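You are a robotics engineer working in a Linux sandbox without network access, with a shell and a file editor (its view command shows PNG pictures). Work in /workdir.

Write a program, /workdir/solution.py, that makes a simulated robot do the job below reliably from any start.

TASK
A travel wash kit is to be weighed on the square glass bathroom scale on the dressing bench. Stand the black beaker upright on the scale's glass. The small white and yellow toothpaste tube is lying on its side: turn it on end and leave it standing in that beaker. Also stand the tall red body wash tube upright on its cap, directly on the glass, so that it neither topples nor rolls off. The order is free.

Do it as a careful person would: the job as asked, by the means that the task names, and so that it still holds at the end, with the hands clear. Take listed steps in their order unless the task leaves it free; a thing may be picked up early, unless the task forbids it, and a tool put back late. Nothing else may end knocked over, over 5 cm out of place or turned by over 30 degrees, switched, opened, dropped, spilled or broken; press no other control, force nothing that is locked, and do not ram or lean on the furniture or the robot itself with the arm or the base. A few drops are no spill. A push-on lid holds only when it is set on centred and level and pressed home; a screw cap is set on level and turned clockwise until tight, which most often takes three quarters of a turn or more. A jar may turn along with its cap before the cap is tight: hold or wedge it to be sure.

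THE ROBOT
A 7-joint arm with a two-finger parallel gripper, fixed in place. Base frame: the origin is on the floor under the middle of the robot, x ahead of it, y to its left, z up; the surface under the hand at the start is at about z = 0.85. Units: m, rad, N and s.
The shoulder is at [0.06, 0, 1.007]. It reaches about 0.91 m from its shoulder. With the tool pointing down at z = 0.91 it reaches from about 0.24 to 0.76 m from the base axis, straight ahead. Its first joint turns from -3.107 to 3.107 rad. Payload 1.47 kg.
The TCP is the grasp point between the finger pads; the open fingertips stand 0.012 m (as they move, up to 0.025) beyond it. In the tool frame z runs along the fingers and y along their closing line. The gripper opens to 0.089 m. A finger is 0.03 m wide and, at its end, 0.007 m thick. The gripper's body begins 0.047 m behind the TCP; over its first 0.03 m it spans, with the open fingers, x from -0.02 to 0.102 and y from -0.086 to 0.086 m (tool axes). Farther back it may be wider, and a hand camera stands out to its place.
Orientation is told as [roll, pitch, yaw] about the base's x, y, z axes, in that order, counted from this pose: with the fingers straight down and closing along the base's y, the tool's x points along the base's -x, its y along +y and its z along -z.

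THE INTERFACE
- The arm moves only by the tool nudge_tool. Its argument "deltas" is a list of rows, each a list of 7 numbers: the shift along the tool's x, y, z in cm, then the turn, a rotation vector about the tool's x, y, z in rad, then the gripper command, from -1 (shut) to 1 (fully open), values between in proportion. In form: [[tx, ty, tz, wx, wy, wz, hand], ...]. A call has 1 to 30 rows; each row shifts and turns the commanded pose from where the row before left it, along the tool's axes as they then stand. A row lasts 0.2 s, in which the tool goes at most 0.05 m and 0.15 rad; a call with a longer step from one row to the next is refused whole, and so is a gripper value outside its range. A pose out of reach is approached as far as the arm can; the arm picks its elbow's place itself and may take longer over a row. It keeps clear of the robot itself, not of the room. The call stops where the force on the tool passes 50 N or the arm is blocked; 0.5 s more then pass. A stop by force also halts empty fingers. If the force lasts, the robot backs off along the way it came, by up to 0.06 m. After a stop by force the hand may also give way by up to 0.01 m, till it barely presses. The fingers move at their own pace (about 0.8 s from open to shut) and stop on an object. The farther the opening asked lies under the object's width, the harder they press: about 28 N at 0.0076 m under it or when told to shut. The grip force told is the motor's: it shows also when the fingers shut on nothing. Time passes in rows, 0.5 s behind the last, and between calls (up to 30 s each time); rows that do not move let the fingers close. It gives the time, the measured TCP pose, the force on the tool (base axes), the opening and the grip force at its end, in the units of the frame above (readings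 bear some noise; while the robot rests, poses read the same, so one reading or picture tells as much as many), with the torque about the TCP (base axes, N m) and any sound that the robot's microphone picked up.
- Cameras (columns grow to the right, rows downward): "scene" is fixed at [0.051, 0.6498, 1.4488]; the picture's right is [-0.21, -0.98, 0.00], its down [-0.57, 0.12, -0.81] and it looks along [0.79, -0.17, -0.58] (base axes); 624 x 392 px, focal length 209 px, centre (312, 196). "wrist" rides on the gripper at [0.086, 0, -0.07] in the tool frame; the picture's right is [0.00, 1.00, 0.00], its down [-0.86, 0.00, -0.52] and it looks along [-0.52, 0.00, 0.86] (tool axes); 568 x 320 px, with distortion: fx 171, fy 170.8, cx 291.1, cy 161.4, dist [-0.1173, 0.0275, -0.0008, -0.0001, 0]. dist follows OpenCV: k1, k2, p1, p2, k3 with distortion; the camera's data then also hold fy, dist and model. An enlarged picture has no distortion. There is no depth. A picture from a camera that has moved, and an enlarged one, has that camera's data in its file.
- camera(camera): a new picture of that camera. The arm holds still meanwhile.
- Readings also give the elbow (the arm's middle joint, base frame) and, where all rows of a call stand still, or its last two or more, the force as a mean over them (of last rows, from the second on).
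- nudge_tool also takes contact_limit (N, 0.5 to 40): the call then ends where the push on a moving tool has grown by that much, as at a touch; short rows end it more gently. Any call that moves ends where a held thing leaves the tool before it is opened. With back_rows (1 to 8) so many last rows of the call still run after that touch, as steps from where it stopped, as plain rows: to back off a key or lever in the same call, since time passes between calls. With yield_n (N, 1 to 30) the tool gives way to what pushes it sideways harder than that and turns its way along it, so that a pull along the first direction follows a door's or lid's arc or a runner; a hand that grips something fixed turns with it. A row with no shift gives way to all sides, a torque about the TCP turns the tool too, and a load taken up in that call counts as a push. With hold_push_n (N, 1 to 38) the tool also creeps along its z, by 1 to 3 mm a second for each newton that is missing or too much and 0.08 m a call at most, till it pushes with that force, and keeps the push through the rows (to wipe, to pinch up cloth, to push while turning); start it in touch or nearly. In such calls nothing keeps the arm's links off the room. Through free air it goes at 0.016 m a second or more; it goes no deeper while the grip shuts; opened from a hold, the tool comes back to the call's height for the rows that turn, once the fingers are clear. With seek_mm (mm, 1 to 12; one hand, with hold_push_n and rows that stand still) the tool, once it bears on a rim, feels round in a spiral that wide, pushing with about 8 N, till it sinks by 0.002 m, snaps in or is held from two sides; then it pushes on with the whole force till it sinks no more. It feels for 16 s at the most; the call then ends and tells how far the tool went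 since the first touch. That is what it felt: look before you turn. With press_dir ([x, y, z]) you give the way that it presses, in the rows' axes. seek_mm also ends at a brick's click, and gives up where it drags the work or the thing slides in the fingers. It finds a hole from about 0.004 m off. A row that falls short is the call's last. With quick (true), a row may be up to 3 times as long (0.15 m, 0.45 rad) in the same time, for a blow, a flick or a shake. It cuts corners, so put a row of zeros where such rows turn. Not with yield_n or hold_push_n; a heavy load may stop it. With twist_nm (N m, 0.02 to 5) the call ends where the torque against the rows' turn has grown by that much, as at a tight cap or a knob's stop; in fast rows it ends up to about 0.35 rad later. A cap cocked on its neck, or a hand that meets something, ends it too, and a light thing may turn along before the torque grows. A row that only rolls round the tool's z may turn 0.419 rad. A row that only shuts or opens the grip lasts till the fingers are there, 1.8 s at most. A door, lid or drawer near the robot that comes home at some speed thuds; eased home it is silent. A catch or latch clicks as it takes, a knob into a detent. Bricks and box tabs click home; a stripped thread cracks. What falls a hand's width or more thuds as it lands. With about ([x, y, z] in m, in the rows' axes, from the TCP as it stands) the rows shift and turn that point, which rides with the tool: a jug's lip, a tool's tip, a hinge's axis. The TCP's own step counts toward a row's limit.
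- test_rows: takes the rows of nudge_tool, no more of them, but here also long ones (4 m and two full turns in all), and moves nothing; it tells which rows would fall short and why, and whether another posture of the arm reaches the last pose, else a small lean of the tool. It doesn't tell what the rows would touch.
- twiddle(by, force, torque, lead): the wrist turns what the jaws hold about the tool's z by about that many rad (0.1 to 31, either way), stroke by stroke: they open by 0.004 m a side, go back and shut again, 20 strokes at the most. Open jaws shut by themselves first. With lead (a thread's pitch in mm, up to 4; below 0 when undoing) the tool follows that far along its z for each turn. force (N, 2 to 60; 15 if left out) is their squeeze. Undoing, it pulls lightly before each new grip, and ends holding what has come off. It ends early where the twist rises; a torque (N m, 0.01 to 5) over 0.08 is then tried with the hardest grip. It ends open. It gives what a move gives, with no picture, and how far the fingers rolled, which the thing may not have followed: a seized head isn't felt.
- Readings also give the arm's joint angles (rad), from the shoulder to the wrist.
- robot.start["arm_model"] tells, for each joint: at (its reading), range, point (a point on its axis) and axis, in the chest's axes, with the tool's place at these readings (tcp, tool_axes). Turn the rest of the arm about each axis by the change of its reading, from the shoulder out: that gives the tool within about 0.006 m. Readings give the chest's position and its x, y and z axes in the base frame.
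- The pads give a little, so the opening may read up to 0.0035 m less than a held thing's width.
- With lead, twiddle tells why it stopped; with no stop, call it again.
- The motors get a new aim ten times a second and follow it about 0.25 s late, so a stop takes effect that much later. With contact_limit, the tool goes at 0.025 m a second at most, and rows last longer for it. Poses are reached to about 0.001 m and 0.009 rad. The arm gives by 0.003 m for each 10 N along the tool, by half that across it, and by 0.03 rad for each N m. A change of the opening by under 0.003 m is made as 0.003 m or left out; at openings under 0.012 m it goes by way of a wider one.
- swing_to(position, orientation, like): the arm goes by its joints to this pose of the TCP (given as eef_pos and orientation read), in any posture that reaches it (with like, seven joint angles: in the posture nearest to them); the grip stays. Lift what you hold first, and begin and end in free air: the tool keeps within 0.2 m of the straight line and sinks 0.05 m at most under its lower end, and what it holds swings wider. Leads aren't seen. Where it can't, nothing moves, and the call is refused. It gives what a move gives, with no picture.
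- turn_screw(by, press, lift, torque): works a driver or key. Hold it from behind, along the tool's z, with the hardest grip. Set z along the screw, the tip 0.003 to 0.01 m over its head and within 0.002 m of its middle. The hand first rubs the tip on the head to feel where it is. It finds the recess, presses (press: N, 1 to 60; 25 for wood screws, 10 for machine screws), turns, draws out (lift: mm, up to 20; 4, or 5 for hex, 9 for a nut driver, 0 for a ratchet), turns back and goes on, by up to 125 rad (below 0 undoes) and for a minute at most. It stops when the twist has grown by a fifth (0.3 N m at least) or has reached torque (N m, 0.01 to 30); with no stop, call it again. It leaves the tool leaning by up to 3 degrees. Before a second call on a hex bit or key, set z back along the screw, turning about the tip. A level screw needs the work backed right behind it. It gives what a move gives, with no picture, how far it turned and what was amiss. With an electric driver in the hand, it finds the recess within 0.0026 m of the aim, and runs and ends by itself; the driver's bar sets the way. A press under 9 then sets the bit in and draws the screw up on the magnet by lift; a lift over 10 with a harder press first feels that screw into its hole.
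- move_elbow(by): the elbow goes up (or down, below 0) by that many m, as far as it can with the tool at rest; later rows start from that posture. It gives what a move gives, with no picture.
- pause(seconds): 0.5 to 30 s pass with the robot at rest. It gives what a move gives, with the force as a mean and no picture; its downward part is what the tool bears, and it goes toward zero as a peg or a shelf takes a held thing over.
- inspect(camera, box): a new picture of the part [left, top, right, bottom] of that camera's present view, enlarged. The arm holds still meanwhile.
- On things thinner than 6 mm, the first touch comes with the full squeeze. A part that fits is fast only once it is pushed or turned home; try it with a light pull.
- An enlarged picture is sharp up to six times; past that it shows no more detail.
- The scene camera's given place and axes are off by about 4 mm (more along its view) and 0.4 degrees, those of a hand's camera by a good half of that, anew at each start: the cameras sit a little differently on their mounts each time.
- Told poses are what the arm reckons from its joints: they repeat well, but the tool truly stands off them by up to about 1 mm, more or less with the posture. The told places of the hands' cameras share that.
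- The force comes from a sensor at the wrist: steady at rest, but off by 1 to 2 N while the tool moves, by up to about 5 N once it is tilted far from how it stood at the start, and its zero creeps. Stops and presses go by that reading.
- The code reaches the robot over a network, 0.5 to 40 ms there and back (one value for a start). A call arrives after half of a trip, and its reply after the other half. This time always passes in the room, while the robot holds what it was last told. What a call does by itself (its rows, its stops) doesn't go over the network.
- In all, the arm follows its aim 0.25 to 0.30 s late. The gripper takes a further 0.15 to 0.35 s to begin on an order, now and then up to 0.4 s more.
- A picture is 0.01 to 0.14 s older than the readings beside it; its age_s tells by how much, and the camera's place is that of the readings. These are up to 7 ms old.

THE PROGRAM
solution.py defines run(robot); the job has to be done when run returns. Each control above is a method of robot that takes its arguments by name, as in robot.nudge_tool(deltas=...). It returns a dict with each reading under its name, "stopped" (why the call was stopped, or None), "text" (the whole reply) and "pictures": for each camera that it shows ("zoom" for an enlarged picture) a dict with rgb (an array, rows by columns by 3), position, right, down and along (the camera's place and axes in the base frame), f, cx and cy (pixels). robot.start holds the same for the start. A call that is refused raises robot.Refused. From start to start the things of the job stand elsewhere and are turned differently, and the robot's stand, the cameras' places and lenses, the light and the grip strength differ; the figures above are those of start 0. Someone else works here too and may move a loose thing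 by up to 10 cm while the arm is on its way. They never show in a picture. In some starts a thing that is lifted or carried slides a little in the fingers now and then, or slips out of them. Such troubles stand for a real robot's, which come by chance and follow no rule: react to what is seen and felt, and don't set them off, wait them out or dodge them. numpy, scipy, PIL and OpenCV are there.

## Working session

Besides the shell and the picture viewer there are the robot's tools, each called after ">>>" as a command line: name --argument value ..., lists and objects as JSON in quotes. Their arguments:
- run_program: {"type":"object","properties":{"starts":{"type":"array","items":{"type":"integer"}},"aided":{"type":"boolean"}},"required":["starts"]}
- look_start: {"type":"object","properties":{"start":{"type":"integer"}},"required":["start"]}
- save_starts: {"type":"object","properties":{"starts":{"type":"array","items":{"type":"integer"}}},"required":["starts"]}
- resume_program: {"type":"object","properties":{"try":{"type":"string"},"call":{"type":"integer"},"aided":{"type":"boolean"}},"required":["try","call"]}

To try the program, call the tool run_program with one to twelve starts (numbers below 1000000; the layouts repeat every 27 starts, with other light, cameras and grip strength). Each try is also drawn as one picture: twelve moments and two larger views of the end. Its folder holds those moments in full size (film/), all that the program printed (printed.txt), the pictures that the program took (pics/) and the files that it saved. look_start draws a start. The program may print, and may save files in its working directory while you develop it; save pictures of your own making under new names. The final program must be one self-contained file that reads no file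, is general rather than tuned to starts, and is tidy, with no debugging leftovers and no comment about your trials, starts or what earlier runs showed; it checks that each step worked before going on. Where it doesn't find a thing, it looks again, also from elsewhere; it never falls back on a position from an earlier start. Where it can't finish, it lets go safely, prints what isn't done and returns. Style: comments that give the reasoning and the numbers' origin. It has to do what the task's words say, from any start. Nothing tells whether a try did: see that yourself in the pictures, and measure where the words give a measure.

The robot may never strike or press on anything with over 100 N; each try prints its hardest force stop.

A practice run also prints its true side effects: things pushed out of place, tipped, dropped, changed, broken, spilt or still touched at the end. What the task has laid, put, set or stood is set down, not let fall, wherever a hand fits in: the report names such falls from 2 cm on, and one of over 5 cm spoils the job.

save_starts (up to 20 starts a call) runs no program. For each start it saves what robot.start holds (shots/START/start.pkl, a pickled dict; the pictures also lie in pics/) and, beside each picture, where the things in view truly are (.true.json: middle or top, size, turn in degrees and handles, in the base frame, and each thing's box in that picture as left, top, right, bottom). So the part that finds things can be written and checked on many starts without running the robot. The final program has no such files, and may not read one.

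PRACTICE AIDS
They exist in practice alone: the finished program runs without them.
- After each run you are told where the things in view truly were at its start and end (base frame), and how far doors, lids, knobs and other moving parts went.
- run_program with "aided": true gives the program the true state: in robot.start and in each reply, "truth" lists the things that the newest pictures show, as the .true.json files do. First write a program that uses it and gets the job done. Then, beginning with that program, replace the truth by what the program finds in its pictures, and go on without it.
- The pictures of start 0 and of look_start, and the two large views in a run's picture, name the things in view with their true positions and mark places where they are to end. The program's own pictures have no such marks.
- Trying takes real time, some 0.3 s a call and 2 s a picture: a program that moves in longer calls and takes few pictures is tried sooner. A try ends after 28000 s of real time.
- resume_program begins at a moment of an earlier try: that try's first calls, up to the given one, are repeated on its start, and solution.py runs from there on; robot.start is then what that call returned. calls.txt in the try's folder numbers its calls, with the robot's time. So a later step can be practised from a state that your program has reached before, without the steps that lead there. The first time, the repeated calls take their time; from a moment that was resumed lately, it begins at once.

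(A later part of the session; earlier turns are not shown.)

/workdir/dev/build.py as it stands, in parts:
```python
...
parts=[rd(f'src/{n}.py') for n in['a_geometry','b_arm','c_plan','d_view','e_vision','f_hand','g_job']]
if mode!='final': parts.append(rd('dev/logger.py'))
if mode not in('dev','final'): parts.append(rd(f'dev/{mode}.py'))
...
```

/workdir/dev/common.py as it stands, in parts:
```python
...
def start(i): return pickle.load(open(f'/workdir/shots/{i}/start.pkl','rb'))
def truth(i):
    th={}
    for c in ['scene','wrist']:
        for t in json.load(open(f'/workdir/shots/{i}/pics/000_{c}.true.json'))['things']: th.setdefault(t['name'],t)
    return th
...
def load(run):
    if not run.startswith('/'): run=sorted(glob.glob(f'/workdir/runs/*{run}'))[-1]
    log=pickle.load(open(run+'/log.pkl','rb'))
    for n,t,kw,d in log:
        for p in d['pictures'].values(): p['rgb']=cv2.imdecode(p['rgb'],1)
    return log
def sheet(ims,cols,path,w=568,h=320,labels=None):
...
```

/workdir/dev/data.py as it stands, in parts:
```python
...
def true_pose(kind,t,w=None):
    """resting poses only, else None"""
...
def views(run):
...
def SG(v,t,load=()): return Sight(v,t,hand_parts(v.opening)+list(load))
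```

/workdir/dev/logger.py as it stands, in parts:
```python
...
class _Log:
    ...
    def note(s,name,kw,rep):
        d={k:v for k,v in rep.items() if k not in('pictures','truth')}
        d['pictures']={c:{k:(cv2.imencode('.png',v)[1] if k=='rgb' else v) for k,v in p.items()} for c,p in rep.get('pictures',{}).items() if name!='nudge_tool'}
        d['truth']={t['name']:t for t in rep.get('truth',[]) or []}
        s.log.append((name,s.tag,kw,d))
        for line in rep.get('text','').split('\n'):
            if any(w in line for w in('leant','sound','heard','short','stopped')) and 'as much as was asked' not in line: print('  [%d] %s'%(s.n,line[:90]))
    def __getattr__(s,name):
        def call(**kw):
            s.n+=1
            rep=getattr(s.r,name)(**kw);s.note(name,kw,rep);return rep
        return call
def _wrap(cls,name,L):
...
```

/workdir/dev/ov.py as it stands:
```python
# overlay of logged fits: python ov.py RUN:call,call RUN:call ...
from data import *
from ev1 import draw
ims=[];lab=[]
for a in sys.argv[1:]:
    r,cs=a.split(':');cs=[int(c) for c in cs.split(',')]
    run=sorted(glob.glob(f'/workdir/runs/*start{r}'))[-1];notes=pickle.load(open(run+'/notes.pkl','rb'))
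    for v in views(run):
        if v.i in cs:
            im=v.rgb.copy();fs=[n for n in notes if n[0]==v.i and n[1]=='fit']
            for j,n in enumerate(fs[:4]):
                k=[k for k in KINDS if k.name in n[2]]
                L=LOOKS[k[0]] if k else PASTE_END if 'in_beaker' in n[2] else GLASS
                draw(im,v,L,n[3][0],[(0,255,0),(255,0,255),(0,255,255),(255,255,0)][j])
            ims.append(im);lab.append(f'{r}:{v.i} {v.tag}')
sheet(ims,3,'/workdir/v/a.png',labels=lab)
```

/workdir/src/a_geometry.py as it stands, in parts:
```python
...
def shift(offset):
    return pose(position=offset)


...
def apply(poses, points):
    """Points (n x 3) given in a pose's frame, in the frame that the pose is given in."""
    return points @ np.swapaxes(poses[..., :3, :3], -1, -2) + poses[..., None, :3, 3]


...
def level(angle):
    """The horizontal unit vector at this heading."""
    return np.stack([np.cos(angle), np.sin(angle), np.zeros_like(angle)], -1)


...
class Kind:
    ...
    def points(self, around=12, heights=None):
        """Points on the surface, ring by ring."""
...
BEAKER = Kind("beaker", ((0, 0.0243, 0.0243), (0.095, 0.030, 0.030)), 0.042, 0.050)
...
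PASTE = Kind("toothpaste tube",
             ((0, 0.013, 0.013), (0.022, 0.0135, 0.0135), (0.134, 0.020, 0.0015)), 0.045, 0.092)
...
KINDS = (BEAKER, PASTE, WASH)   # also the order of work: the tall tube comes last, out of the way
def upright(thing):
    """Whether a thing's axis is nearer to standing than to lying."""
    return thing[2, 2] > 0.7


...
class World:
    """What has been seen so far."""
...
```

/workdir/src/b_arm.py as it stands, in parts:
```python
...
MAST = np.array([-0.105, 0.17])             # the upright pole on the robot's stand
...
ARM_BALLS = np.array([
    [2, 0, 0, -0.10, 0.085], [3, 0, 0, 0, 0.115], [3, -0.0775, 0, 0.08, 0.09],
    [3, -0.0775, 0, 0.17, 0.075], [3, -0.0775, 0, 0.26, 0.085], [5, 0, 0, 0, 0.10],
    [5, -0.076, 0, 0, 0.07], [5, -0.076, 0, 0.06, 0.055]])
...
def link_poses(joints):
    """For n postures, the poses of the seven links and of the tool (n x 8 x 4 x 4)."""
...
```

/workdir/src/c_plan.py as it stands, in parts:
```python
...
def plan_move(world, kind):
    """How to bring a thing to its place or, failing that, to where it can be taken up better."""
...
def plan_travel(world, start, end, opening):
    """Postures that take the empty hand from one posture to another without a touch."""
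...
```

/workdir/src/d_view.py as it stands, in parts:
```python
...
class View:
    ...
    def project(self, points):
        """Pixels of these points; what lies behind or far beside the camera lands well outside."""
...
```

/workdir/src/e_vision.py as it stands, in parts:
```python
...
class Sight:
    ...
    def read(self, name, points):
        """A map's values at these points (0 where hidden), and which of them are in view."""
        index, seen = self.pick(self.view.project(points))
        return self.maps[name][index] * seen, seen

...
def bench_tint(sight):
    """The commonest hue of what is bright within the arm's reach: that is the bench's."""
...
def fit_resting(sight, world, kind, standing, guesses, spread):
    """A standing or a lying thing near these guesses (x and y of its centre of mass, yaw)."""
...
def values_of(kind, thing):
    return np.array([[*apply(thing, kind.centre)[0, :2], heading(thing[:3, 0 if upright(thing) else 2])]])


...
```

```bash
cd /workdir/dev && python - <<'EOF'
from data import *
for r in (73,67,62):
    log=load(f'start{r}')
    print(r)
    for i,(n,t,kw,d) in enumerate(log):
        if n=='swing_to' and (r==73 or (r==67 and i>70) or (r==62 and 150<i<175)):
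            print(i,'t%.0f'%d['t'],np.array(d['eef_pos']),np.array(d['joint angles']).round(2),'like err %.2f'%np.abs(np.array(d['joint angles'])-kw['like']).max())
EOF
```

```text
73
1 t2 [0.421 0.097 1.265] [ 0.9  -0.38 -0.4   1.56 -0.23  1.74 -1.28] like err 0.03
2 t5 [0.475 0.175 1.27 ] [ 0.42 -0.13 -0.02  1.37 -0.    1.64  0.01] like err 0.02
4 t6 [0.302 0.379 1.27 ] [ 0.96 -0.13  0.04  1.37  0.01  1.64 -0.  ] like err 0.04
10 t13 [0.248 0.409 1.27 ] [ 1.   -0.13  0.12  1.37  0.02  1.64 -0.01] like err 0.14
13 t17 [0.52  0.375 1.002] [ 0.69  0.42 -0.01  1.39  0.    1.34  1.47] like err 0.01
29 t43 [0.247 0.409 1.27 ] [ 1.06 -0.13  0.07  1.37  0.01  1.64 -0.01] like err 0.08
36 t50 [0.404 0.29  1.27 ] [ 0.7  -0.13 -0.    1.38  0.    1.64 -0.  ] like err 0.00
40 t56 [0.555 0.339 1.143] [ 0.65  0.33 -0.04  1.16 -0.05  1.47  0.41] like err 0.04
41 t57 [0.67  0.341 0.958] [ 0.55  0.79 -0.01  0.96 -0.11  1.29  0.82] like err 0.01
57 t82 [0.407 0.43  1.125] [ 0.93  0.22 -0.03  1.32 -0.02  1.51  1.12] like err 0.08
58 t84 [0.247 0.409 1.271] [ 1.   -0.13  0.13  1.36  0.02  1.65 -0.01] like err 0.15
64 t90 [0.103 0.448 1.27 ] [ 1.35 -0.13  0.11  1.37  0.02  1.64 -0.01] like err 0.05
65 t93 [0.405 0.29  1.27 ] [ 0.71 -0.13 -0.01  1.37 -0.    1.64  0.  ] like err 0.02
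69 t98 [0.216 0.413 1.187] [ 1.16 -0.17  0.04  1.62  0.01  1.56  0.17] like err 0.05
70 t100 [0.001 0.412 1.103] [ 1.65 -0.2   0.05  1.87  0.01  1.48  0.34] like err 0.06
87 t128 [0.248 0.409 1.27 ] [ 1.11 -0.13  0.03  1.38  0.    1.63 -0.  ] like err 0.03
94 t133 [0.405 0.288 1.27 ] [ 0.71 -0.13 -0.01  1.38  0.    1.64  0.  ] like err 0.01
98 t139 [0.545 0.223 0.939] [ 0.24  0.18 -0.05  2.04  0.88  1.   -1.92] like err 0.05
116 t174 [0.247 0.409 1.271] [ 1.03 -0.13  0.1   1.36  0.01  1.64 -0.01] like err 0.11
122 t180 [0.404 0.29  1.27 ] [ 0.81 -0.13 -0.09  1.36 -0.02  1.65  0.01] like err 0.11
126 t183 [0.085 0.45  1.27 ] [ 1.49 -0.13  0.03  1.37 -0.    1.64 -0.  ] like err 0.08
127 t185 [0.306 0.378 1.269] [ 0.96 -0.13  0.03  1.38  0.    1.63  0.  ] like err 0.02
128 t186 [0.46  0.204 1.27 ] [ 0.49 -0.14 -0.02  1.38  0.    1.63 -0.  ] like err 0.02
67
80 t133 [0.079 0.45  1.27 ] [ 1.37 -0.13  0.14  1.36  0.03  1.65 -0.02] like err 0.16
84 t139 [0.325 0.363 1.27 ] [ 0.91 -0.13  0.02  1.36  0.01  1.65 -0.01] like err 0.05
85 t141 [0.482 0.157 1.27 ] [ 0.37 -0.13 -0.01  1.38 -0.    1.64  0.  ] like err 0.02
90 t146 [0.272 0.397 1.27 ] [ 1.02 -0.13  0.06  1.37  0.01  1.64 -0.  ] like err 0.07
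91 t148 [0.453 0.219 1.27 ] [ 0.45 -0.13  0.05  1.38  0.01  1.63 -0.01] like err 0.03
92 t150 [ 0.509 -0.025  1.27 ] [-0.05 -0.13 -0.    1.37  0.    1.64  0.  ] like err 0.01
94 t152 [0.461 0.204 1.27 ] [ 0.48 -0.13 -0.    1.37  0.    1.64 -0.  ] like err 0.00
95 t153 [0.303 0.379 1.27 ] [ 0.95 -0.13  0.04  1.38  0.01  1.64 -0.01] like err 0.05
99 t159 [0.047 0.585 1.102] [ 1.56  0.45  0.05  1.06 -0.02  1.64 -1.45] like err 0.05
116 t185 [0.078 0.45  1.27 ] [ 1.37 -0.13  0.14  1.37  0.02  1.64 -0.02] like err 0.16
120 t190 [0.324 0.365 1.269] [ 0.9  -0.13  0.04  1.37  0.    1.64  0.  ] like err 0.04
121 t192 [0.482 0.156 1.27 ] [ 0.38 -0.13 -0.02  1.38 -0.    1.64  0.  ] like err 0.03
126 t198 [0.272 0.397 1.269] [ 1.06 -0.13  0.02  1.37 -0.    1.64 -0.  ] like err 0.04
127 t200 [0.452 0.221 1.27 ] [ 0.53 -0.13 -0.01  1.37 -0.    1.64  0.  ] like err 0.03
128 t202 [ 0.508 -0.025  1.27 ] [-0.03 -0.13 -0.02  1.37 -0.    1.65  0.  ] like err 0.03
131 t204 [0.458 0.206 1.271] [ 0.5  -0.13 -0.02  1.37 -0.    1.64  0.01] like err 0.02
132 t206 [0.303 0.379 1.27 ] [ 0.95 -0.13  0.04  1.38  0.01  1.64 -0.01] like err 0.05
62
151 t238 [0.086 0.449 1.27 ] [ 1.44 -0.13  0.06  1.37  0.01  1.64 -0.01] like err 0.08
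156 t246 [0.085 0.449 1.27 ] [ 1.44 -0.13  0.06  1.37  0.01  1.64 -0.  ] like err 0.08
163 t255 [0.189 0.526 1.145] [ 1.34  0.32  0.    1.11 -0.04  1.73  0.35] like err 0.03
164 t256 [0.294 0.541 0.985] [ 1.21  0.79  0.    0.82 -0.1   1.84  0.72] like err 0.01
```

View /workdir/runs/008_start73/film.png

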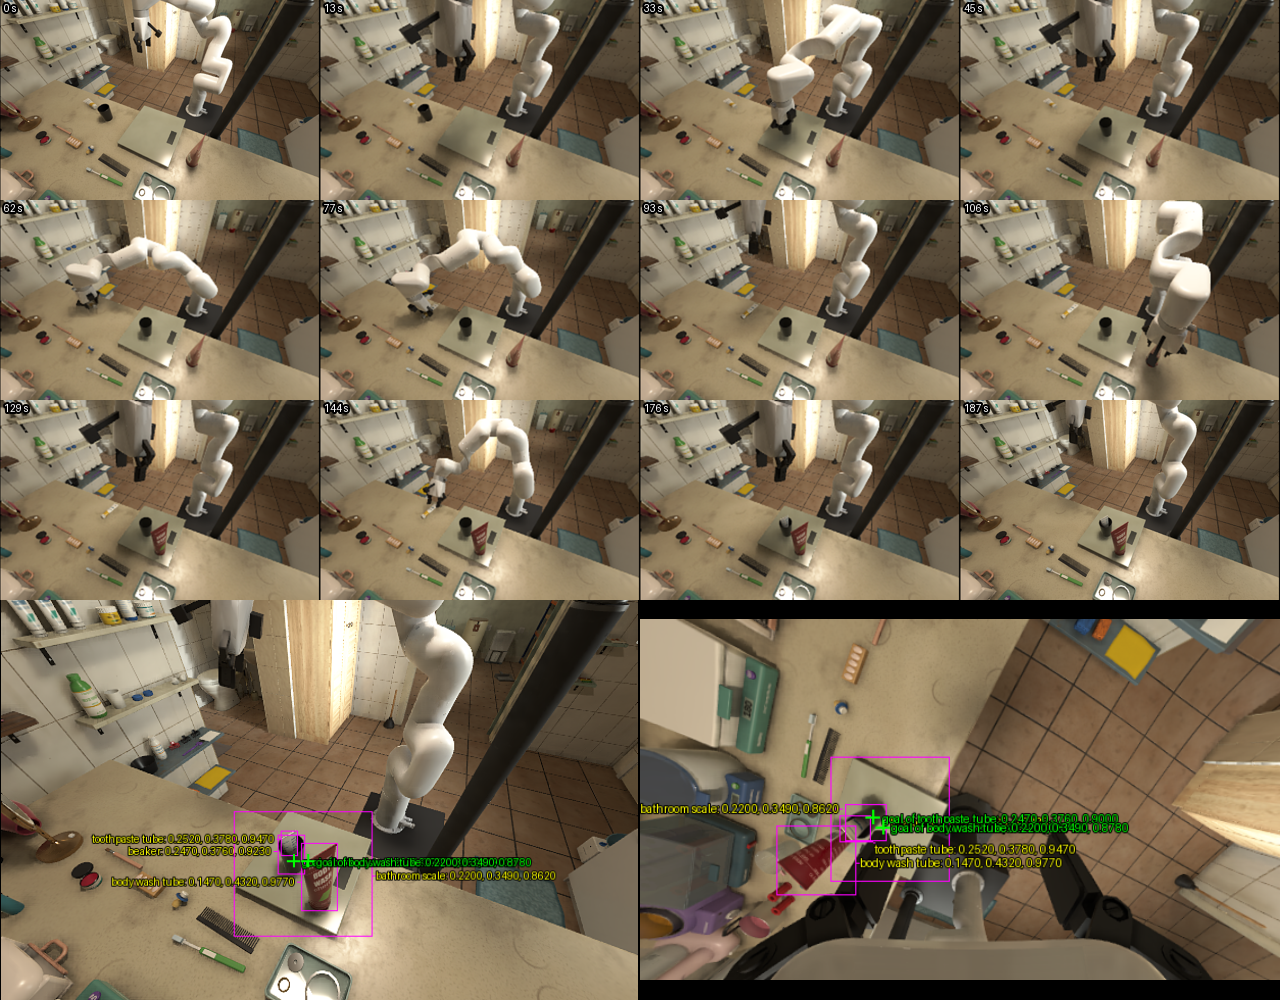

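```bash
cd /workdir/dev && python - <<'EOF'
from data import *
for i in range(0,27,3):
    s=start(i);print(i,np.array(s['pictures']['scene']['position']),np.array(s['eef_pos']),np.array(s['joint angles']).round(2))
for r in (73,67,62,60):
    log=load(f'start{r}');print(r,np.array(log[0][3]['pictures']['scene']['position']))
EOF
```

```text
0 [0.051 0.65  1.449] [0.263 0.269 1.265] [ 0.92 -0.25  0.    1.41  0.    1.98 -2.22]
3 [0.05  0.649 1.449] [0.351 0.301 1.217] [ 0.79 -0.07  0.01  1.39  0.    1.82 -2.34]
6 [ 0.4   -0.5    1.608] [ 0.366 -0.139  1.233] [-0.61 -0.32  0.13  1.58  0.04  1.88  2.67]
9 [0.4   0.649 1.608] [0.229 0.383 1.194] [ 1.13 -0.11  0.02  1.51  0.    1.75 -1.99]
12 [ 0.399 -0.65   1.609] [ 0.049 -0.46   1.181] [-1.56  0.01 -0.04  1.41  0.    1.72  1.54]
15 [ 0.221 -0.649  1.449] [0.303 0.342 1.18 ] [ 0.94 -0.13  0.01  1.57  0.    1.7  -2.19]
18 [0.4   0.499 1.608] [0.26  0.381 1.234] [ 1.12  0.   -0.04  1.25  0.    1.89 -2.05]
21 [0.051 0.65  1.609] [ 0.32  -0.217  1.201] [-0.61 -0.36 -0.06  1.72 -0.02  1.78  2.47]
24 [ 0.051 -0.499  1.449] [ 0.391 -0.025  1.187] [-1.73 -0.93  0.74  1.73  0.67  2.08  2.28]
73 [0.05  0.649 1.449]
67 [0.22  0.649 1.609]
62 [0.4   0.649 1.448]
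60 [ 0.4   -0.649  1.449]
```

```bash
cd /workdir/dev && cat > t12.py <<'EOF'
from data import *
def world_at(run,call):
    run=sorted(glob.glob(f'/workdir/runs/*{run}'))[-1];notes=pickle.load(open(run+'/notes.pkl','rb'))
    w=World()
    for n,name,tag,r in notes:
        if n>call: break
        if name=='search': w.bench,w.scale=r[0],r[1]
        if name in('find','recheck') and r is not None: w.things[[k for k in KINDS if k.name in tag][0]]=r
        if name=='in_beaker' and r is not None: w.things[PASTE]=r
    return w
if __name__=='__main__':
    w=world_at('start62',153);log=load('start62');q=np.array(log[151][3]['joint angles'])
    p=plan_move(w,PASTE);print(q,p.start,p.goals.final)
    st=plan_travel(w,q,p.start,p.grasp.gap)
    def mast(j):
        links=link_poses(j[None]);arm=np.concatenate([apply(links[:, int(b[0])], b[None, 1:4]) for b in ARM_BALLS], 1)[0]
        return (np.linalg.norm(arm[:,:2]-MAST,axis=1)-.03-ARM_BALLS[:,4]).round(3)
    for s in st: print(s,link_poses(s[None])[0,7,:3,3],mast(s))
    for az in(1.5,1.6,1.72,1.82): print(az,mast(np.array([az,-.13,0,1.37,0,1.64,0])))
    print(mast(np.array([ 1.65,-0.2 ,0.05,1.87,0.01,1.48,0.34])))
    ims=[];lab=[]
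    for r in (60,66,62,67,73,51):
        for v in views(f'start{r}'):
            if not v.zoom and v.tag in('search','survey'):
                im=v.rgb.copy()
                for z in np.arange(.85,1.6,.03): cv2.circle(im,tuple(int(a) for a in v.project(np.array([*MAST,z]))),2,(255,0,0),-1)
                ims.append(im);lab.append(str(r));break
    sheet(ims,3,'/workdir/v/a.png',labels=lab)
EOF
python t12.py
```

```text
[ 1.44  -0.133  0.063  1.374  0.012  1.639 -0.009] [ 1.208  0.78  -0.     0.833 -0.105  1.83   0.725] False
[ 1.44  -0.133  0.063  1.374  0.012  1.639 -0.009] [0.085 0.449 1.27 ] [0.139 0.081 0.077 0.068 0.073 0.101 0.185 0.212]
[ 1.44  -0.633  0.063  1.374  0.012  1.639 -0.009] [0.062 0.269 1.452] [0.206 0.188 0.213 0.175 0.117 0.063 0.065 0.071]
[ 1.208  0.28  -0.     0.833 -0.105  1.83   0.725] [0.272 0.483 1.269] [0.105 0.072 0.105 0.157 0.2   0.242 0.336 0.364]
[ 1.208  0.78  -0.     0.833 -0.105  1.83   0.725] [0.294 0.54  0.984] [0.103 0.113 0.192 0.277 0.344 0.404 0.502 0.502]
1.5 [0.139 0.083 0.08  0.072 0.078 0.105 0.189 0.216]
1.6 [0.141 0.082 0.074 0.057 0.056 0.081 0.165 0.193]
1.72 [0.143 0.081 0.068 0.039 0.029 0.053 0.138 0.165]
1.82 [0.144 0.08  0.064 0.025 0.007 0.03  0.116 0.144]
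[0.153 0.096 0.056 0.035 0.04  0.076 0.167 0.181]
```

View /workdir/v/a.png

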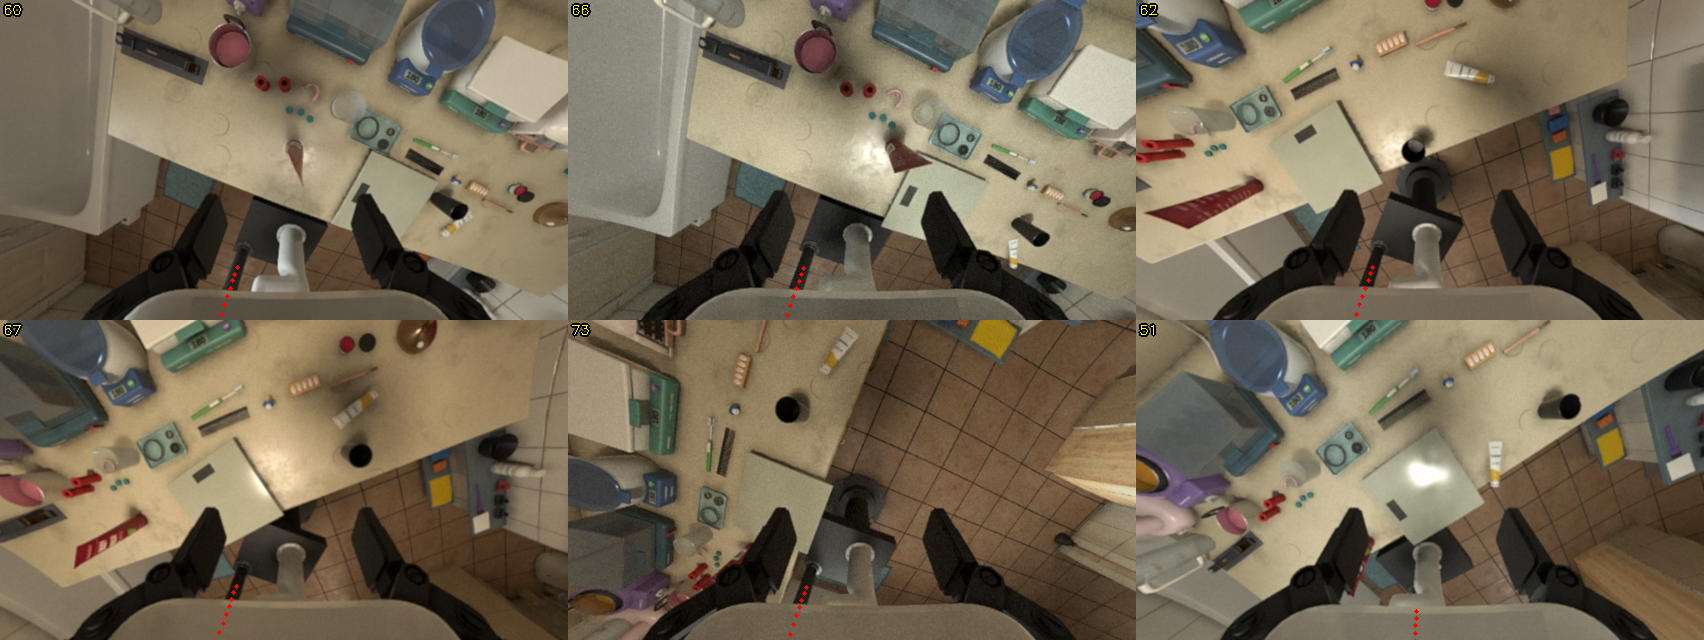

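```bash
cd /workdir/dev && python - <<'EOF'
import re
p='logger.py';s=open(p).read()
s=s.replace("""            s.n+=1
            rep=getattr(s.r,name)(**kw);s.note(name,kw,rep);return rep""","""            try: rep=getattr(s.r,name)(**kw)
            except s.Refused: print('  refused',name,np.round(kw.get('like',[]),2));raise
            s.n+=1;s.note(name,kw,rep);return rep""")
open(p,'w').write(s)
EOF
cat > t13.py <<'EOF'
from data import *
from t12 import world_at
from multiprocessing import Pool
def one(run):
    notes=pickle.load(open(run+'/notes.pkl','rb'));out=[];rng=np.random.default_rng(1)
    vs=list(views(run));tint=bench_tint(SG(vs[0],(0,0)));cnt={}
    w=World(*[n[3][:2] for n in notes if n[1]=='search'][-1])
    for v in vs:
        if not v.tag.startswith('recheck'): continue
        k=[k for k in KINDS if k.name in v.tag][0]
        t=v.seen_truth.get(k.name) or v.truth.get(k.name);p=true_pose(k,t)
        if p is None: continue
        load=[]
        hover=k is BEAKER and v.opening<.045
        key=(k.name,hover);cnt[key]=cnt.get(key,0)+1
        if cnt[key]>4: continue
        if hover:
            h=[n[3] for n in notes if n[1]=='in_hand' and n[0]<=v.i+3 and 'tooth' in n[2]][-1];load=[apply(h,PASTE.points())]
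        s=SG(v,tint,load)
        for d in (0,.04,.06,.09):
            q=shift(d*level(rng.uniform(0,7)))@p
            f=fit_resting(s,w,k,upright(p),values_of(k,q),.006)
            e=np.linalg.norm((apply(f.pose,k.centre)-apply(p,k.centre))[0,:2]);m=np.linalg.norm((apply(f.pose,k.centre)-apply(q,k.centre))[0,:2])
            out.append((run[-2:],v.i,k.name[:4]+('H' if hover else ''),d,f.edges,f.colour,f.seen,e,m))
    return out
if __name__=='__main__':
    with Pool(2) as P: R=sum(P.map(one,[r for r in sorted(glob.glob('/workdir/runs/00[78]*')) if '57' not in r[-2:]]),[])
    pickle.dump(R,open('/tmp/R.pkl','wb'))
    for kind in('beak','beakH','toot','body'):
        print(kind,'true, worst:')
        for r in sorted([r for r in R if r[2]==kind and r[3]==0],key=lambda r:r[4]+.6*r[5])[:9]: print('   ',r[:2],'e%.2f c%.2f s%.2f err%.3f'%r[4:8])
        print(kind,'null, best:')
        for r in sorted([r for r in R if r[2]==kind and r[3]>0 and r[7]>.01],key=lambda r:-r[4]-.6*r[5])[:9]: print('   ',r[:2],r[3],'e%.2f c%.2f s%.2f err%.3f moved%.3f'%r[4:9])
EOF
time OMP_NUM_THREADS=1 python t13.py
```

```text
beak true, worst:
    ('73', 17) e0.65 c0.74 s0.67 err0.003
    ('67', 17) e0.73 c0.71 s0.66 err0.001
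    ('58', 11) e0.69 c0.82 s0.69 err0.001
    ('56', 35) e0.80 c0.69 s0.76 err0.002
    ('61', 13) e0.74 c0.82 s0.81 err0.001
    ('60', 19) e0.76 c0.80 s0.74 err0.000
    ('55', 13) e0.65 c0.99 s0.68 err0.001
    ('84', 12) e0.74 c0.85 s0.66 err0.001
    ('59', 13) e0.69 c0.97 s0.70 err0.001
beak null, best:
    ('59', 13) 0.04 e0.42 c0.96 s0.45 err0.040 moved0.015
    ('65', 22) 0.04 e0.40 c0.97 s0.45 err0.019 moved0.043
    ('84', 12) 0.04 e0.38 c0.90 s0.37 err0.039 moved0.021
    ('73', 17) 0.04 e0.38 c0.88 s0.40 err0.042 moved0.006
    ('65', 22) 0.06 e0.36 c0.91 s0.37 err0.028 moved0.037
    ('55', 13) 0.04 e0.32 c0.98 s0.40 err0.041 moved0.001
    ('54', 11) 0.04 e0.32 c0.93 s0.42 err0.036 moved0.028
    ('64', 13) 0.04 e0.28 c1.00 s0.50 err0.027 moved0.016
    ('62', 13) 0.04 e0.30 c0.96 s0.40 err0.043 moved0.010
beakH true, worst:
    ('63', 53) e0.46 c0.28 s0.20 err0.001
    ('63', 80) e0.30 c0.62 s0.45 err0.037
    ('62', 110) e0.55 c0.21 s0.24 err0.001
    ('62', 58) e0.57 c0.28 s0.26 err0.001
    ('62', 201) e0.59 c0.28 s0.27 err0.001
    ('67', 47) e0.62 c0.28 s0.28 err0.001
    ('84', 42) e0.62 c0.34 s0.29 err0.002
    ('54', 42) e0.62 c0.42 s0.29 err0.001
    ('73', 109) e0.91 c0.95 s0.59 err0.002
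beakH null, best:
    ('84', 42) 0.06 e0.37 c0.90 s0.47 err0.058 moved0.021
    ('84', 42) 0.09 e0.36 c0.90 s0.47 err0.058 moved0.032
    ('61', 43) 0.04 e0.31 c0.99 s0.67 err0.029 moved0.031
    ('61', 43) 0.06 e0.36 c0.88 s0.64 err0.042 moved0.019
    ('54', 42) 0.06 e0.34 c0.90 s0.48 err0.056 moved0.020
    ('55', 44) 0.04 e0.31 c0.93 s0.68 err0.031 moved0.028
    ('66', 49) 0.06 e0.30 c0.93 s0.58 err0.051 moved0.009
    ('55', 44) 0.06 e0.31 c0.91 s0.58 err0.045 moved0.016
    ('60', 83) 0.06 e0.37 c0.80 s0.48 err0.026 moved0.037
toot true, worst:
    ('59', 37) e0.69 c0.21 s1.00 err0.001
    ('59', 46) e0.74 c0.19 s1.00 err0.001
    ('64', 59) e0.91 c0.00 s1.00 err0.001
    ('60', 47) e0.73 c0.36 s1.00 err0.003
    ('65', 112) e0.87 c0.22 s1.00 err0.000
    ('59', 43) e0.74 c0.58 s1.00 err0.001
    ('59', 34) e0.73 c0.65 s1.00 err0.002
    ('65', 83) e0.72 c0.68 s1.00 err0.001
    ('65', 86) e0.76 c0.66 s1.00 err0.001
toot null, best:
    ('61', 36) 0.04 e0.62 c0.95 s1.00 err0.019 moved0.022
    ('73', 102) 0.04 e0.58 c1.00 s1.00 err0.017 moved0.035
    ('58', 57) 0.06 e0.59 c0.98 s1.00 err0.018 moved0.045
    ('67', 40) 0.04 e0.62 c0.88 s0.95 err0.014 moved0.026
    ('54', 35) 0.04 e0.59 c0.92 s1.00 err0.016 moved0.026
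    ('56', 163) 0.04 e0.56 c0.96 s1.00 err0.016 moved0.032
    ('56', 160) 0.06 e0.54 c0.96 s1.00 err0.016 moved0.044
    ('65', 86) 0.04 e0.58 c0.81 s0.93 err0.017 moved0.030
    ('84', 35) 0.04 e0.59 c0.75 s0.96 err0.017 moved0.023
body true, worst:
    ('54', 58) e0.61 c0.51 s1.00 err0.008
    ('67', 62) e0.55 c0.62 s1.00 err0.006
    ('63', 125) e0.63 c0.50 s1.00 err0.003
    ('55', 58) e0.64 c0.50 s1.00 err0.005
    ('64', 124) e0.64 c0.52 s1.00 err0.005
    ('59', 128) e0.64 c0.54 s1.00 err0.005
    ('54', 61) e0.64 c0.58 s0.71 err0.005
    ('64', 127) e0.64 c0.57 s0.75 err0.002
    ('65', 165) e0.62 c0.61 s1.00 err0.002
body null, best:
    ('56', 207) 0.04 e0.58 c0.82 s1.00 err0.011 moved0.037
    ('56', 210) 0.04 e0.55 c0.74 s0.61 err0.021 moved0.028
    ('73', 74) 0.04 e0.56 c0.73 s0.76 err0.012 moved0.030
    ('60', 101) 0.04 e0.56 c0.70 s1.00 err0.014 moved0.027
    ('56', 210) 0.06 e0.48 c0.82 s0.55 err0.030 moved0.035
    ('61', 61) 0.04 e0.52 c0.72 s0.65 err0.022 moved0.018
    ('73', 71) 0.06 e0.63 c0.54 s1.00 err0.011 moved0.050
    ('58', 84) 0.04 e0.62 c0.53 s0.87 err0.028 moved0.019
    ('67', 103) 0.04 e0.56 c0.62 s0.58 err0.019 moved0.029
real	0m45.104s
user	1m23.492s
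sys	0m0.546s
```

```bash
cd /workdir/dev && python ov.py 63:52,53,79,80,108 67:47,65,68,70 73:109 61:43 55:44; python notes.py start63 40 116 | grep -v "fit find\|find \|in_beaker\|fit search" | cut -c1-135
```

```text
40 nudge_tool t55 [0.306 0.377 1.27 ] op 0.0627 F [ 0.1 -0.2 -0.1] 
41 swing_to t56 [0.55  0.232 1.119] op 0.0627 F [ 0.4 -0.4  0.1] 
42 swing_to t59 [ 0.62  -0.09   0.954] op 0.0627 F [-0.1 -0.6  0.1] 
43 inspect recheck toothpaste tube [244, 4, 338, 190]
      fit recheck toothpaste tube [ 0.736 -0.009  0.866] ly e0.80 c0.91 s1.00 err [ 1.  2. -5.]
     recheck toothpaste tube -> [ 0.736 -0.009  0.866]
44 nudge_tool t60 [ 0.619 -0.093  0.953] op 0.0627 F [-0.2 -0.8  0.5] 
45 nudge_tool t64 [ 0.642 -0.074  0.879] op 0.0627 F [-0.3 -0.9  0.4] 
46 inspect recheck toothpaste tube [225, 0, 357, 258]
      fit recheck toothpaste tube [ 0.736 -0.01   0.866] ly e0.81 c0.93 s1.00 err [ 0.  1. -5.]
     recheck toothpaste tube -> [ 0.736 -0.01   0.866]
47 nudge_tool t66 [ 0.642 -0.074  0.879] op 0.0376 F [-0.4 -0.8  0.4] 
48 nudge_tool t68 [ 0.643 -0.074  0.924] op 0.0376 F [-0.4 -0.8 -0.7] 
49 inspect in_hand toothpaste tube [209, 0, 369, 267]
      fit in_hand toothpaste tube [ 0.737 -0.009  0.911] ly e0.65 c0.90 s0.84 err [ 0.  2. -5.]
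      fit in_hand toothpaste tube [ 0.74  -0.008  0.905] ly e0.74 c0.90 s0.85 err [ 2.  3. -5.]
     in_hand toothpaste tube -> [0.103 0.    0.053]
50 nudge_tool t75 [0.597 0.071 1.076] op 0.0376 F [ 0.4 -0.9 -0.6] 
51 nudge_tool t80 [0.528 0.179 1.102] op 0.0376 F [-0.1 -1.4 -1.2] 
52 inspect in_hand toothpaste tube [209, 0, 369, 267]
      fit in_hand toothpaste tube [0.542 0.158 0.99 ] up e0.60 c0.86 s0.86 err [ 3. -5.  0.]
      fit in_hand toothpaste tube [0.547 0.149 0.985] up e0.69 c0.88 s0.93 err [  9. -15.  -5.]
     in_hand toothpaste tube -> [0.103 0.    0.053]
53 inspect recheck beaker [0, 0, 568, 53]
      fit recheck beaker [0.548 0.15  0.875] up e0.24 c0.49 s0.23 err [ 4. -6. -1.]
     recheck beaker -> None
54 nudge_tool t87 [0.623 0.005 1.026] op 0.0372 F [ 0.2 -0.5 -0.6] 
55 nudge_tool t91 [ 0.642 -0.074  0.924] op 0.0372 F [-0.4 -1.1 -0.2] 
56 nudge_tool t94 [ 0.641 -0.075  0.879] op 0.0372 F [-0.9 -0.9  0.9] 
57 nudge_tool t95 [ 0.642 -0.075  0.879] op 0.0624 F [-0.3 -0.8  0. ] 
58 nudge_tool t96 [ 0.62  -0.091  0.948] op 0.0624 F [-0.1 -0.6  0. ] 
59 nudge_tool t98 [ 0.62  -0.09   0.949] op 0.0887 F [-0.1 -0.8  0.1] 
60 swing_to t100 [0.55  0.233 1.115] op 0.0887 F [-0.1 -0.5  0.4] 
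61 swing_to t102 [0.307 0.377 1.269] op 0.0887 F [-0.3 -0.4  0.6] 
62 camera search 
    search -> ['beaker', 'body wash tube', 'scale', 'toothpaste tube'] (array([0.248, 0.246]), 45)
67 nudge_tool t109 [0.306 0.377 1.27 ] op 0.0627 F [-0.2 -0.6 -0.2] 
68 swing_to t111 [0.548 0.233 1.119] op 0.0627 F [-0.4 -0.3  0.6] 
69 swing_to t113 [ 0.616 -0.09   0.953] op 0.0627 F [-0.5 -0.8  0.3] 
70 inspect recheck toothpaste tube [244, 0, 338, 189]
      fit recheck toothpaste tube [ 0.735 -0.012  0.866] ly e0.81 c0.91 s1.00 err [-0.  2. -5.]
     recheck toothpaste tube -> [ 0.735 -0.012  0.866]
71 nudge_tool t115 [ 0.618 -0.09   0.955] op 0.0627 F [-0.2 -0.6  0.5] 
72 nudge_tool t119 [ 0.639 -0.076  0.878] op 0.0627 F [-0.6 -0.9  0.3] 
73 inspect recheck toothpaste tube [222, 0, 355, 258]
      fit recheck toothpaste tube [ 0.736 -0.012  0.866] ly e0.80 c0.93 s1.00 err [ 0.  2. -5.]
     recheck toothpaste tube -> [ 0.736 -0.012  0.866]
74 nudge_tool t120 [ 0.639 -0.076  0.879] op 0.0376 F [-0.4 -1.   0.4] 
75 nudge_tool t123 [ 0.639 -0.076  0.924] op 0.0376 F [-0.2 -0.7 -0.4] 
76 inspect in_hand toothpaste tube [209, 0, 369, 268]
      fit in_hand toothpaste tube [ 0.736 -0.012  0.912] ly e0.75 c0.88 s0.85 err [-1.  1. -4.]
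      fit in_hand toothpaste tube [ 0.738 -0.011  0.908] ly e0.79 c0.90 s0.82 err [ 1.  2. -4.]
     in_hand toothpaste tube -> [0.103 0.    0.053]
77 nudge_tool t130 [0.599 0.071 1.077] op 0.0376 F [ 0.1 -0.8 -0.7] 
78 nudge_tool t134 [0.533 0.179 1.102] op 0.0376 F [ 0.  -1.9 -0.7] 
79 inspect in_hand toothpaste tube [209, 0, 369, 268]
      fit in_hand toothpaste tube [0.545 0.158 0.99 ] up e0.54 c0.82 s0.82 err [ 1. -4.  1.]
      fit in_hand toothpaste tube [0.55  0.151 0.983] up e0.67 c0.88 s0.95 err [  8. -13.  -6.]
     in_hand toothpaste tube -> [0.107 0.    0.063]
80 inspect recheck beaker [0, 0, 568, 53]
      fit recheck beaker [0.546 0.145 0.875] up e0.27 c0.49 s0.24 err [  2. -11.  -1.]
     recheck beaker -> None
81 nudge_tool t141 [0.621 0.005 1.027] op 0.0376 F [ 0.1 -0.6 -0.3] 
82 nudge_tool t145 [ 0.638 -0.077  0.924] op 0.0376 F [-0.1 -0.9 -0.1] 
83 nudge_tool t148 [ 0.639 -0.076  0.879] op 0.0376 F [-0.2 -1.   1.5] 
84 nudge_tool t149 [ 0.639 -0.076  0.878] op 0.0627 F [ 0.  -0.9  0.5] 
85 nudge_tool t151 [ 0.617 -0.091  0.949] op 0.0627 F [-0.3 -1.2  0.2] 
86 nudge_tool t152 [ 0.617 -0.091  0.949] op 0.0887 F [-0.2 -0.9  0.3] 
87 swing_to t154 [0.509 0.025 1.27 ] op 0.0887 F [-0.1 -0.9  0.5] 
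88 camera search 
    search -> ['beaker', 'scale', 'toothpaste tube'] (array([0.248, 0.246]), 45)
93 swing_to t159 [0.389 0.306 1.271] op 0.0887 F [-0.6 -0.6  0.5] 
94 swing_to t162 [0.121 0.446 1.27 ] op 0.0887 F [0.  0.  0.4] 
95 camera search 
    search -> ['body wash tube'] (array([0.248, 0.246]), 45)
97 nudge_tool t165 [0.12  0.446 1.27 ] op 0.0627 F [-0.1 -0.3  0.7] 
98 swing_to t166 [0.12  0.446 1.27 ] op 0.0627 F [-0.1 -0.4  0.7] 
99 swing_to t168 [0.47  0.325 1.185] op 0.0627 F [-0.2 -0.2  0.4] 
100 swing_to t171 [ 0.614 -0.087  1.094] op 0.0627 F [-0.5 -1.5  0.3] 
101 swing_to t173 [ 0.617 -0.09   0.955] op 0.0627 F [-0.2 -0.9  0.2] 
102 inspect recheck toothpaste tube [242, 8, 337, 185]
      fit recheck toothpaste tube [ 0.737 -0.012  0.866] ly e0.82 c0.90 s1.00 err [ 1.  2. -5.]
     recheck toothpaste tube -> [ 0.737 -0.012  0.866]
103 nudge_tool t174 [ 0.617 -0.089  0.953] op 0.0627 F [-0.2 -1.   0.6] 
104 nudge_tool t178 [ 0.64  -0.074  0.878] op 0.0627 F [-0.4 -0.7  0.4] 
105 inspect recheck toothpaste tube [230, 0, 347, 255]
      fit recheck toothpaste tube [ 0.737 -0.013  0.866] ly e0.81 c0.92 s1.00 err [ 1.  1. -5.]
     recheck toothpaste tube -> [ 0.737 -0.013  0.866]
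106 nudge_tool t180 [ 0.641 -0.074  0.878] op 0.0376 F [-0.3 -0.6  0.3] 
107 nudge_tool t182 [ 0.64  -0.074  0.924] op 0.0376 F [-0.1 -0.8 -0.4] 
108 inspect in_hand toothpaste tube [217, 0, 357, 263]
      fit in_hand toothpaste tube [ 0.737 -0.012  0.911] ly e0.73 c0.89 s0.82 err [ 1.  1. -5.]
      fit in_hand toothpaste tube [ 0.738 -0.012  0.908] ly e0.77 c0.90 s0.84 err [ 2.  1. -5.]
     in_hand toothpaste tube -> [0.103 0.    0.053]
109 nudge_tool t185 [ 0.641 -0.037  0.967] op 0.0024 F [-0.2 -0.2  0.5] stopped in row 9: the held thing left the tool; the commanded p
110 nudge_tool t187 [ 0.64  -0.037  1.016] op 0.0000 F [-0.4 -0.4  0.3] 
111 nudge_tool t188 [ 0.64  -0.037  1.016] op 0.0627 F [ 0.1 -0.4  0.3] 
112 nudge_tool t190 [ 0.634 -0.043  1.09 ] op 0.0627 F [ 0.  -0.5  0.2] 
113 nudge_tool t192 [ 0.634 -0.043  1.09 ] op 0.0887 F [ 0.1 -0.4  0.4] 
114 swing_to t194 [0.465 0.197 1.269] op 0.0887 F [-0.1 -0.8  0.1] 
115 camera search 
```

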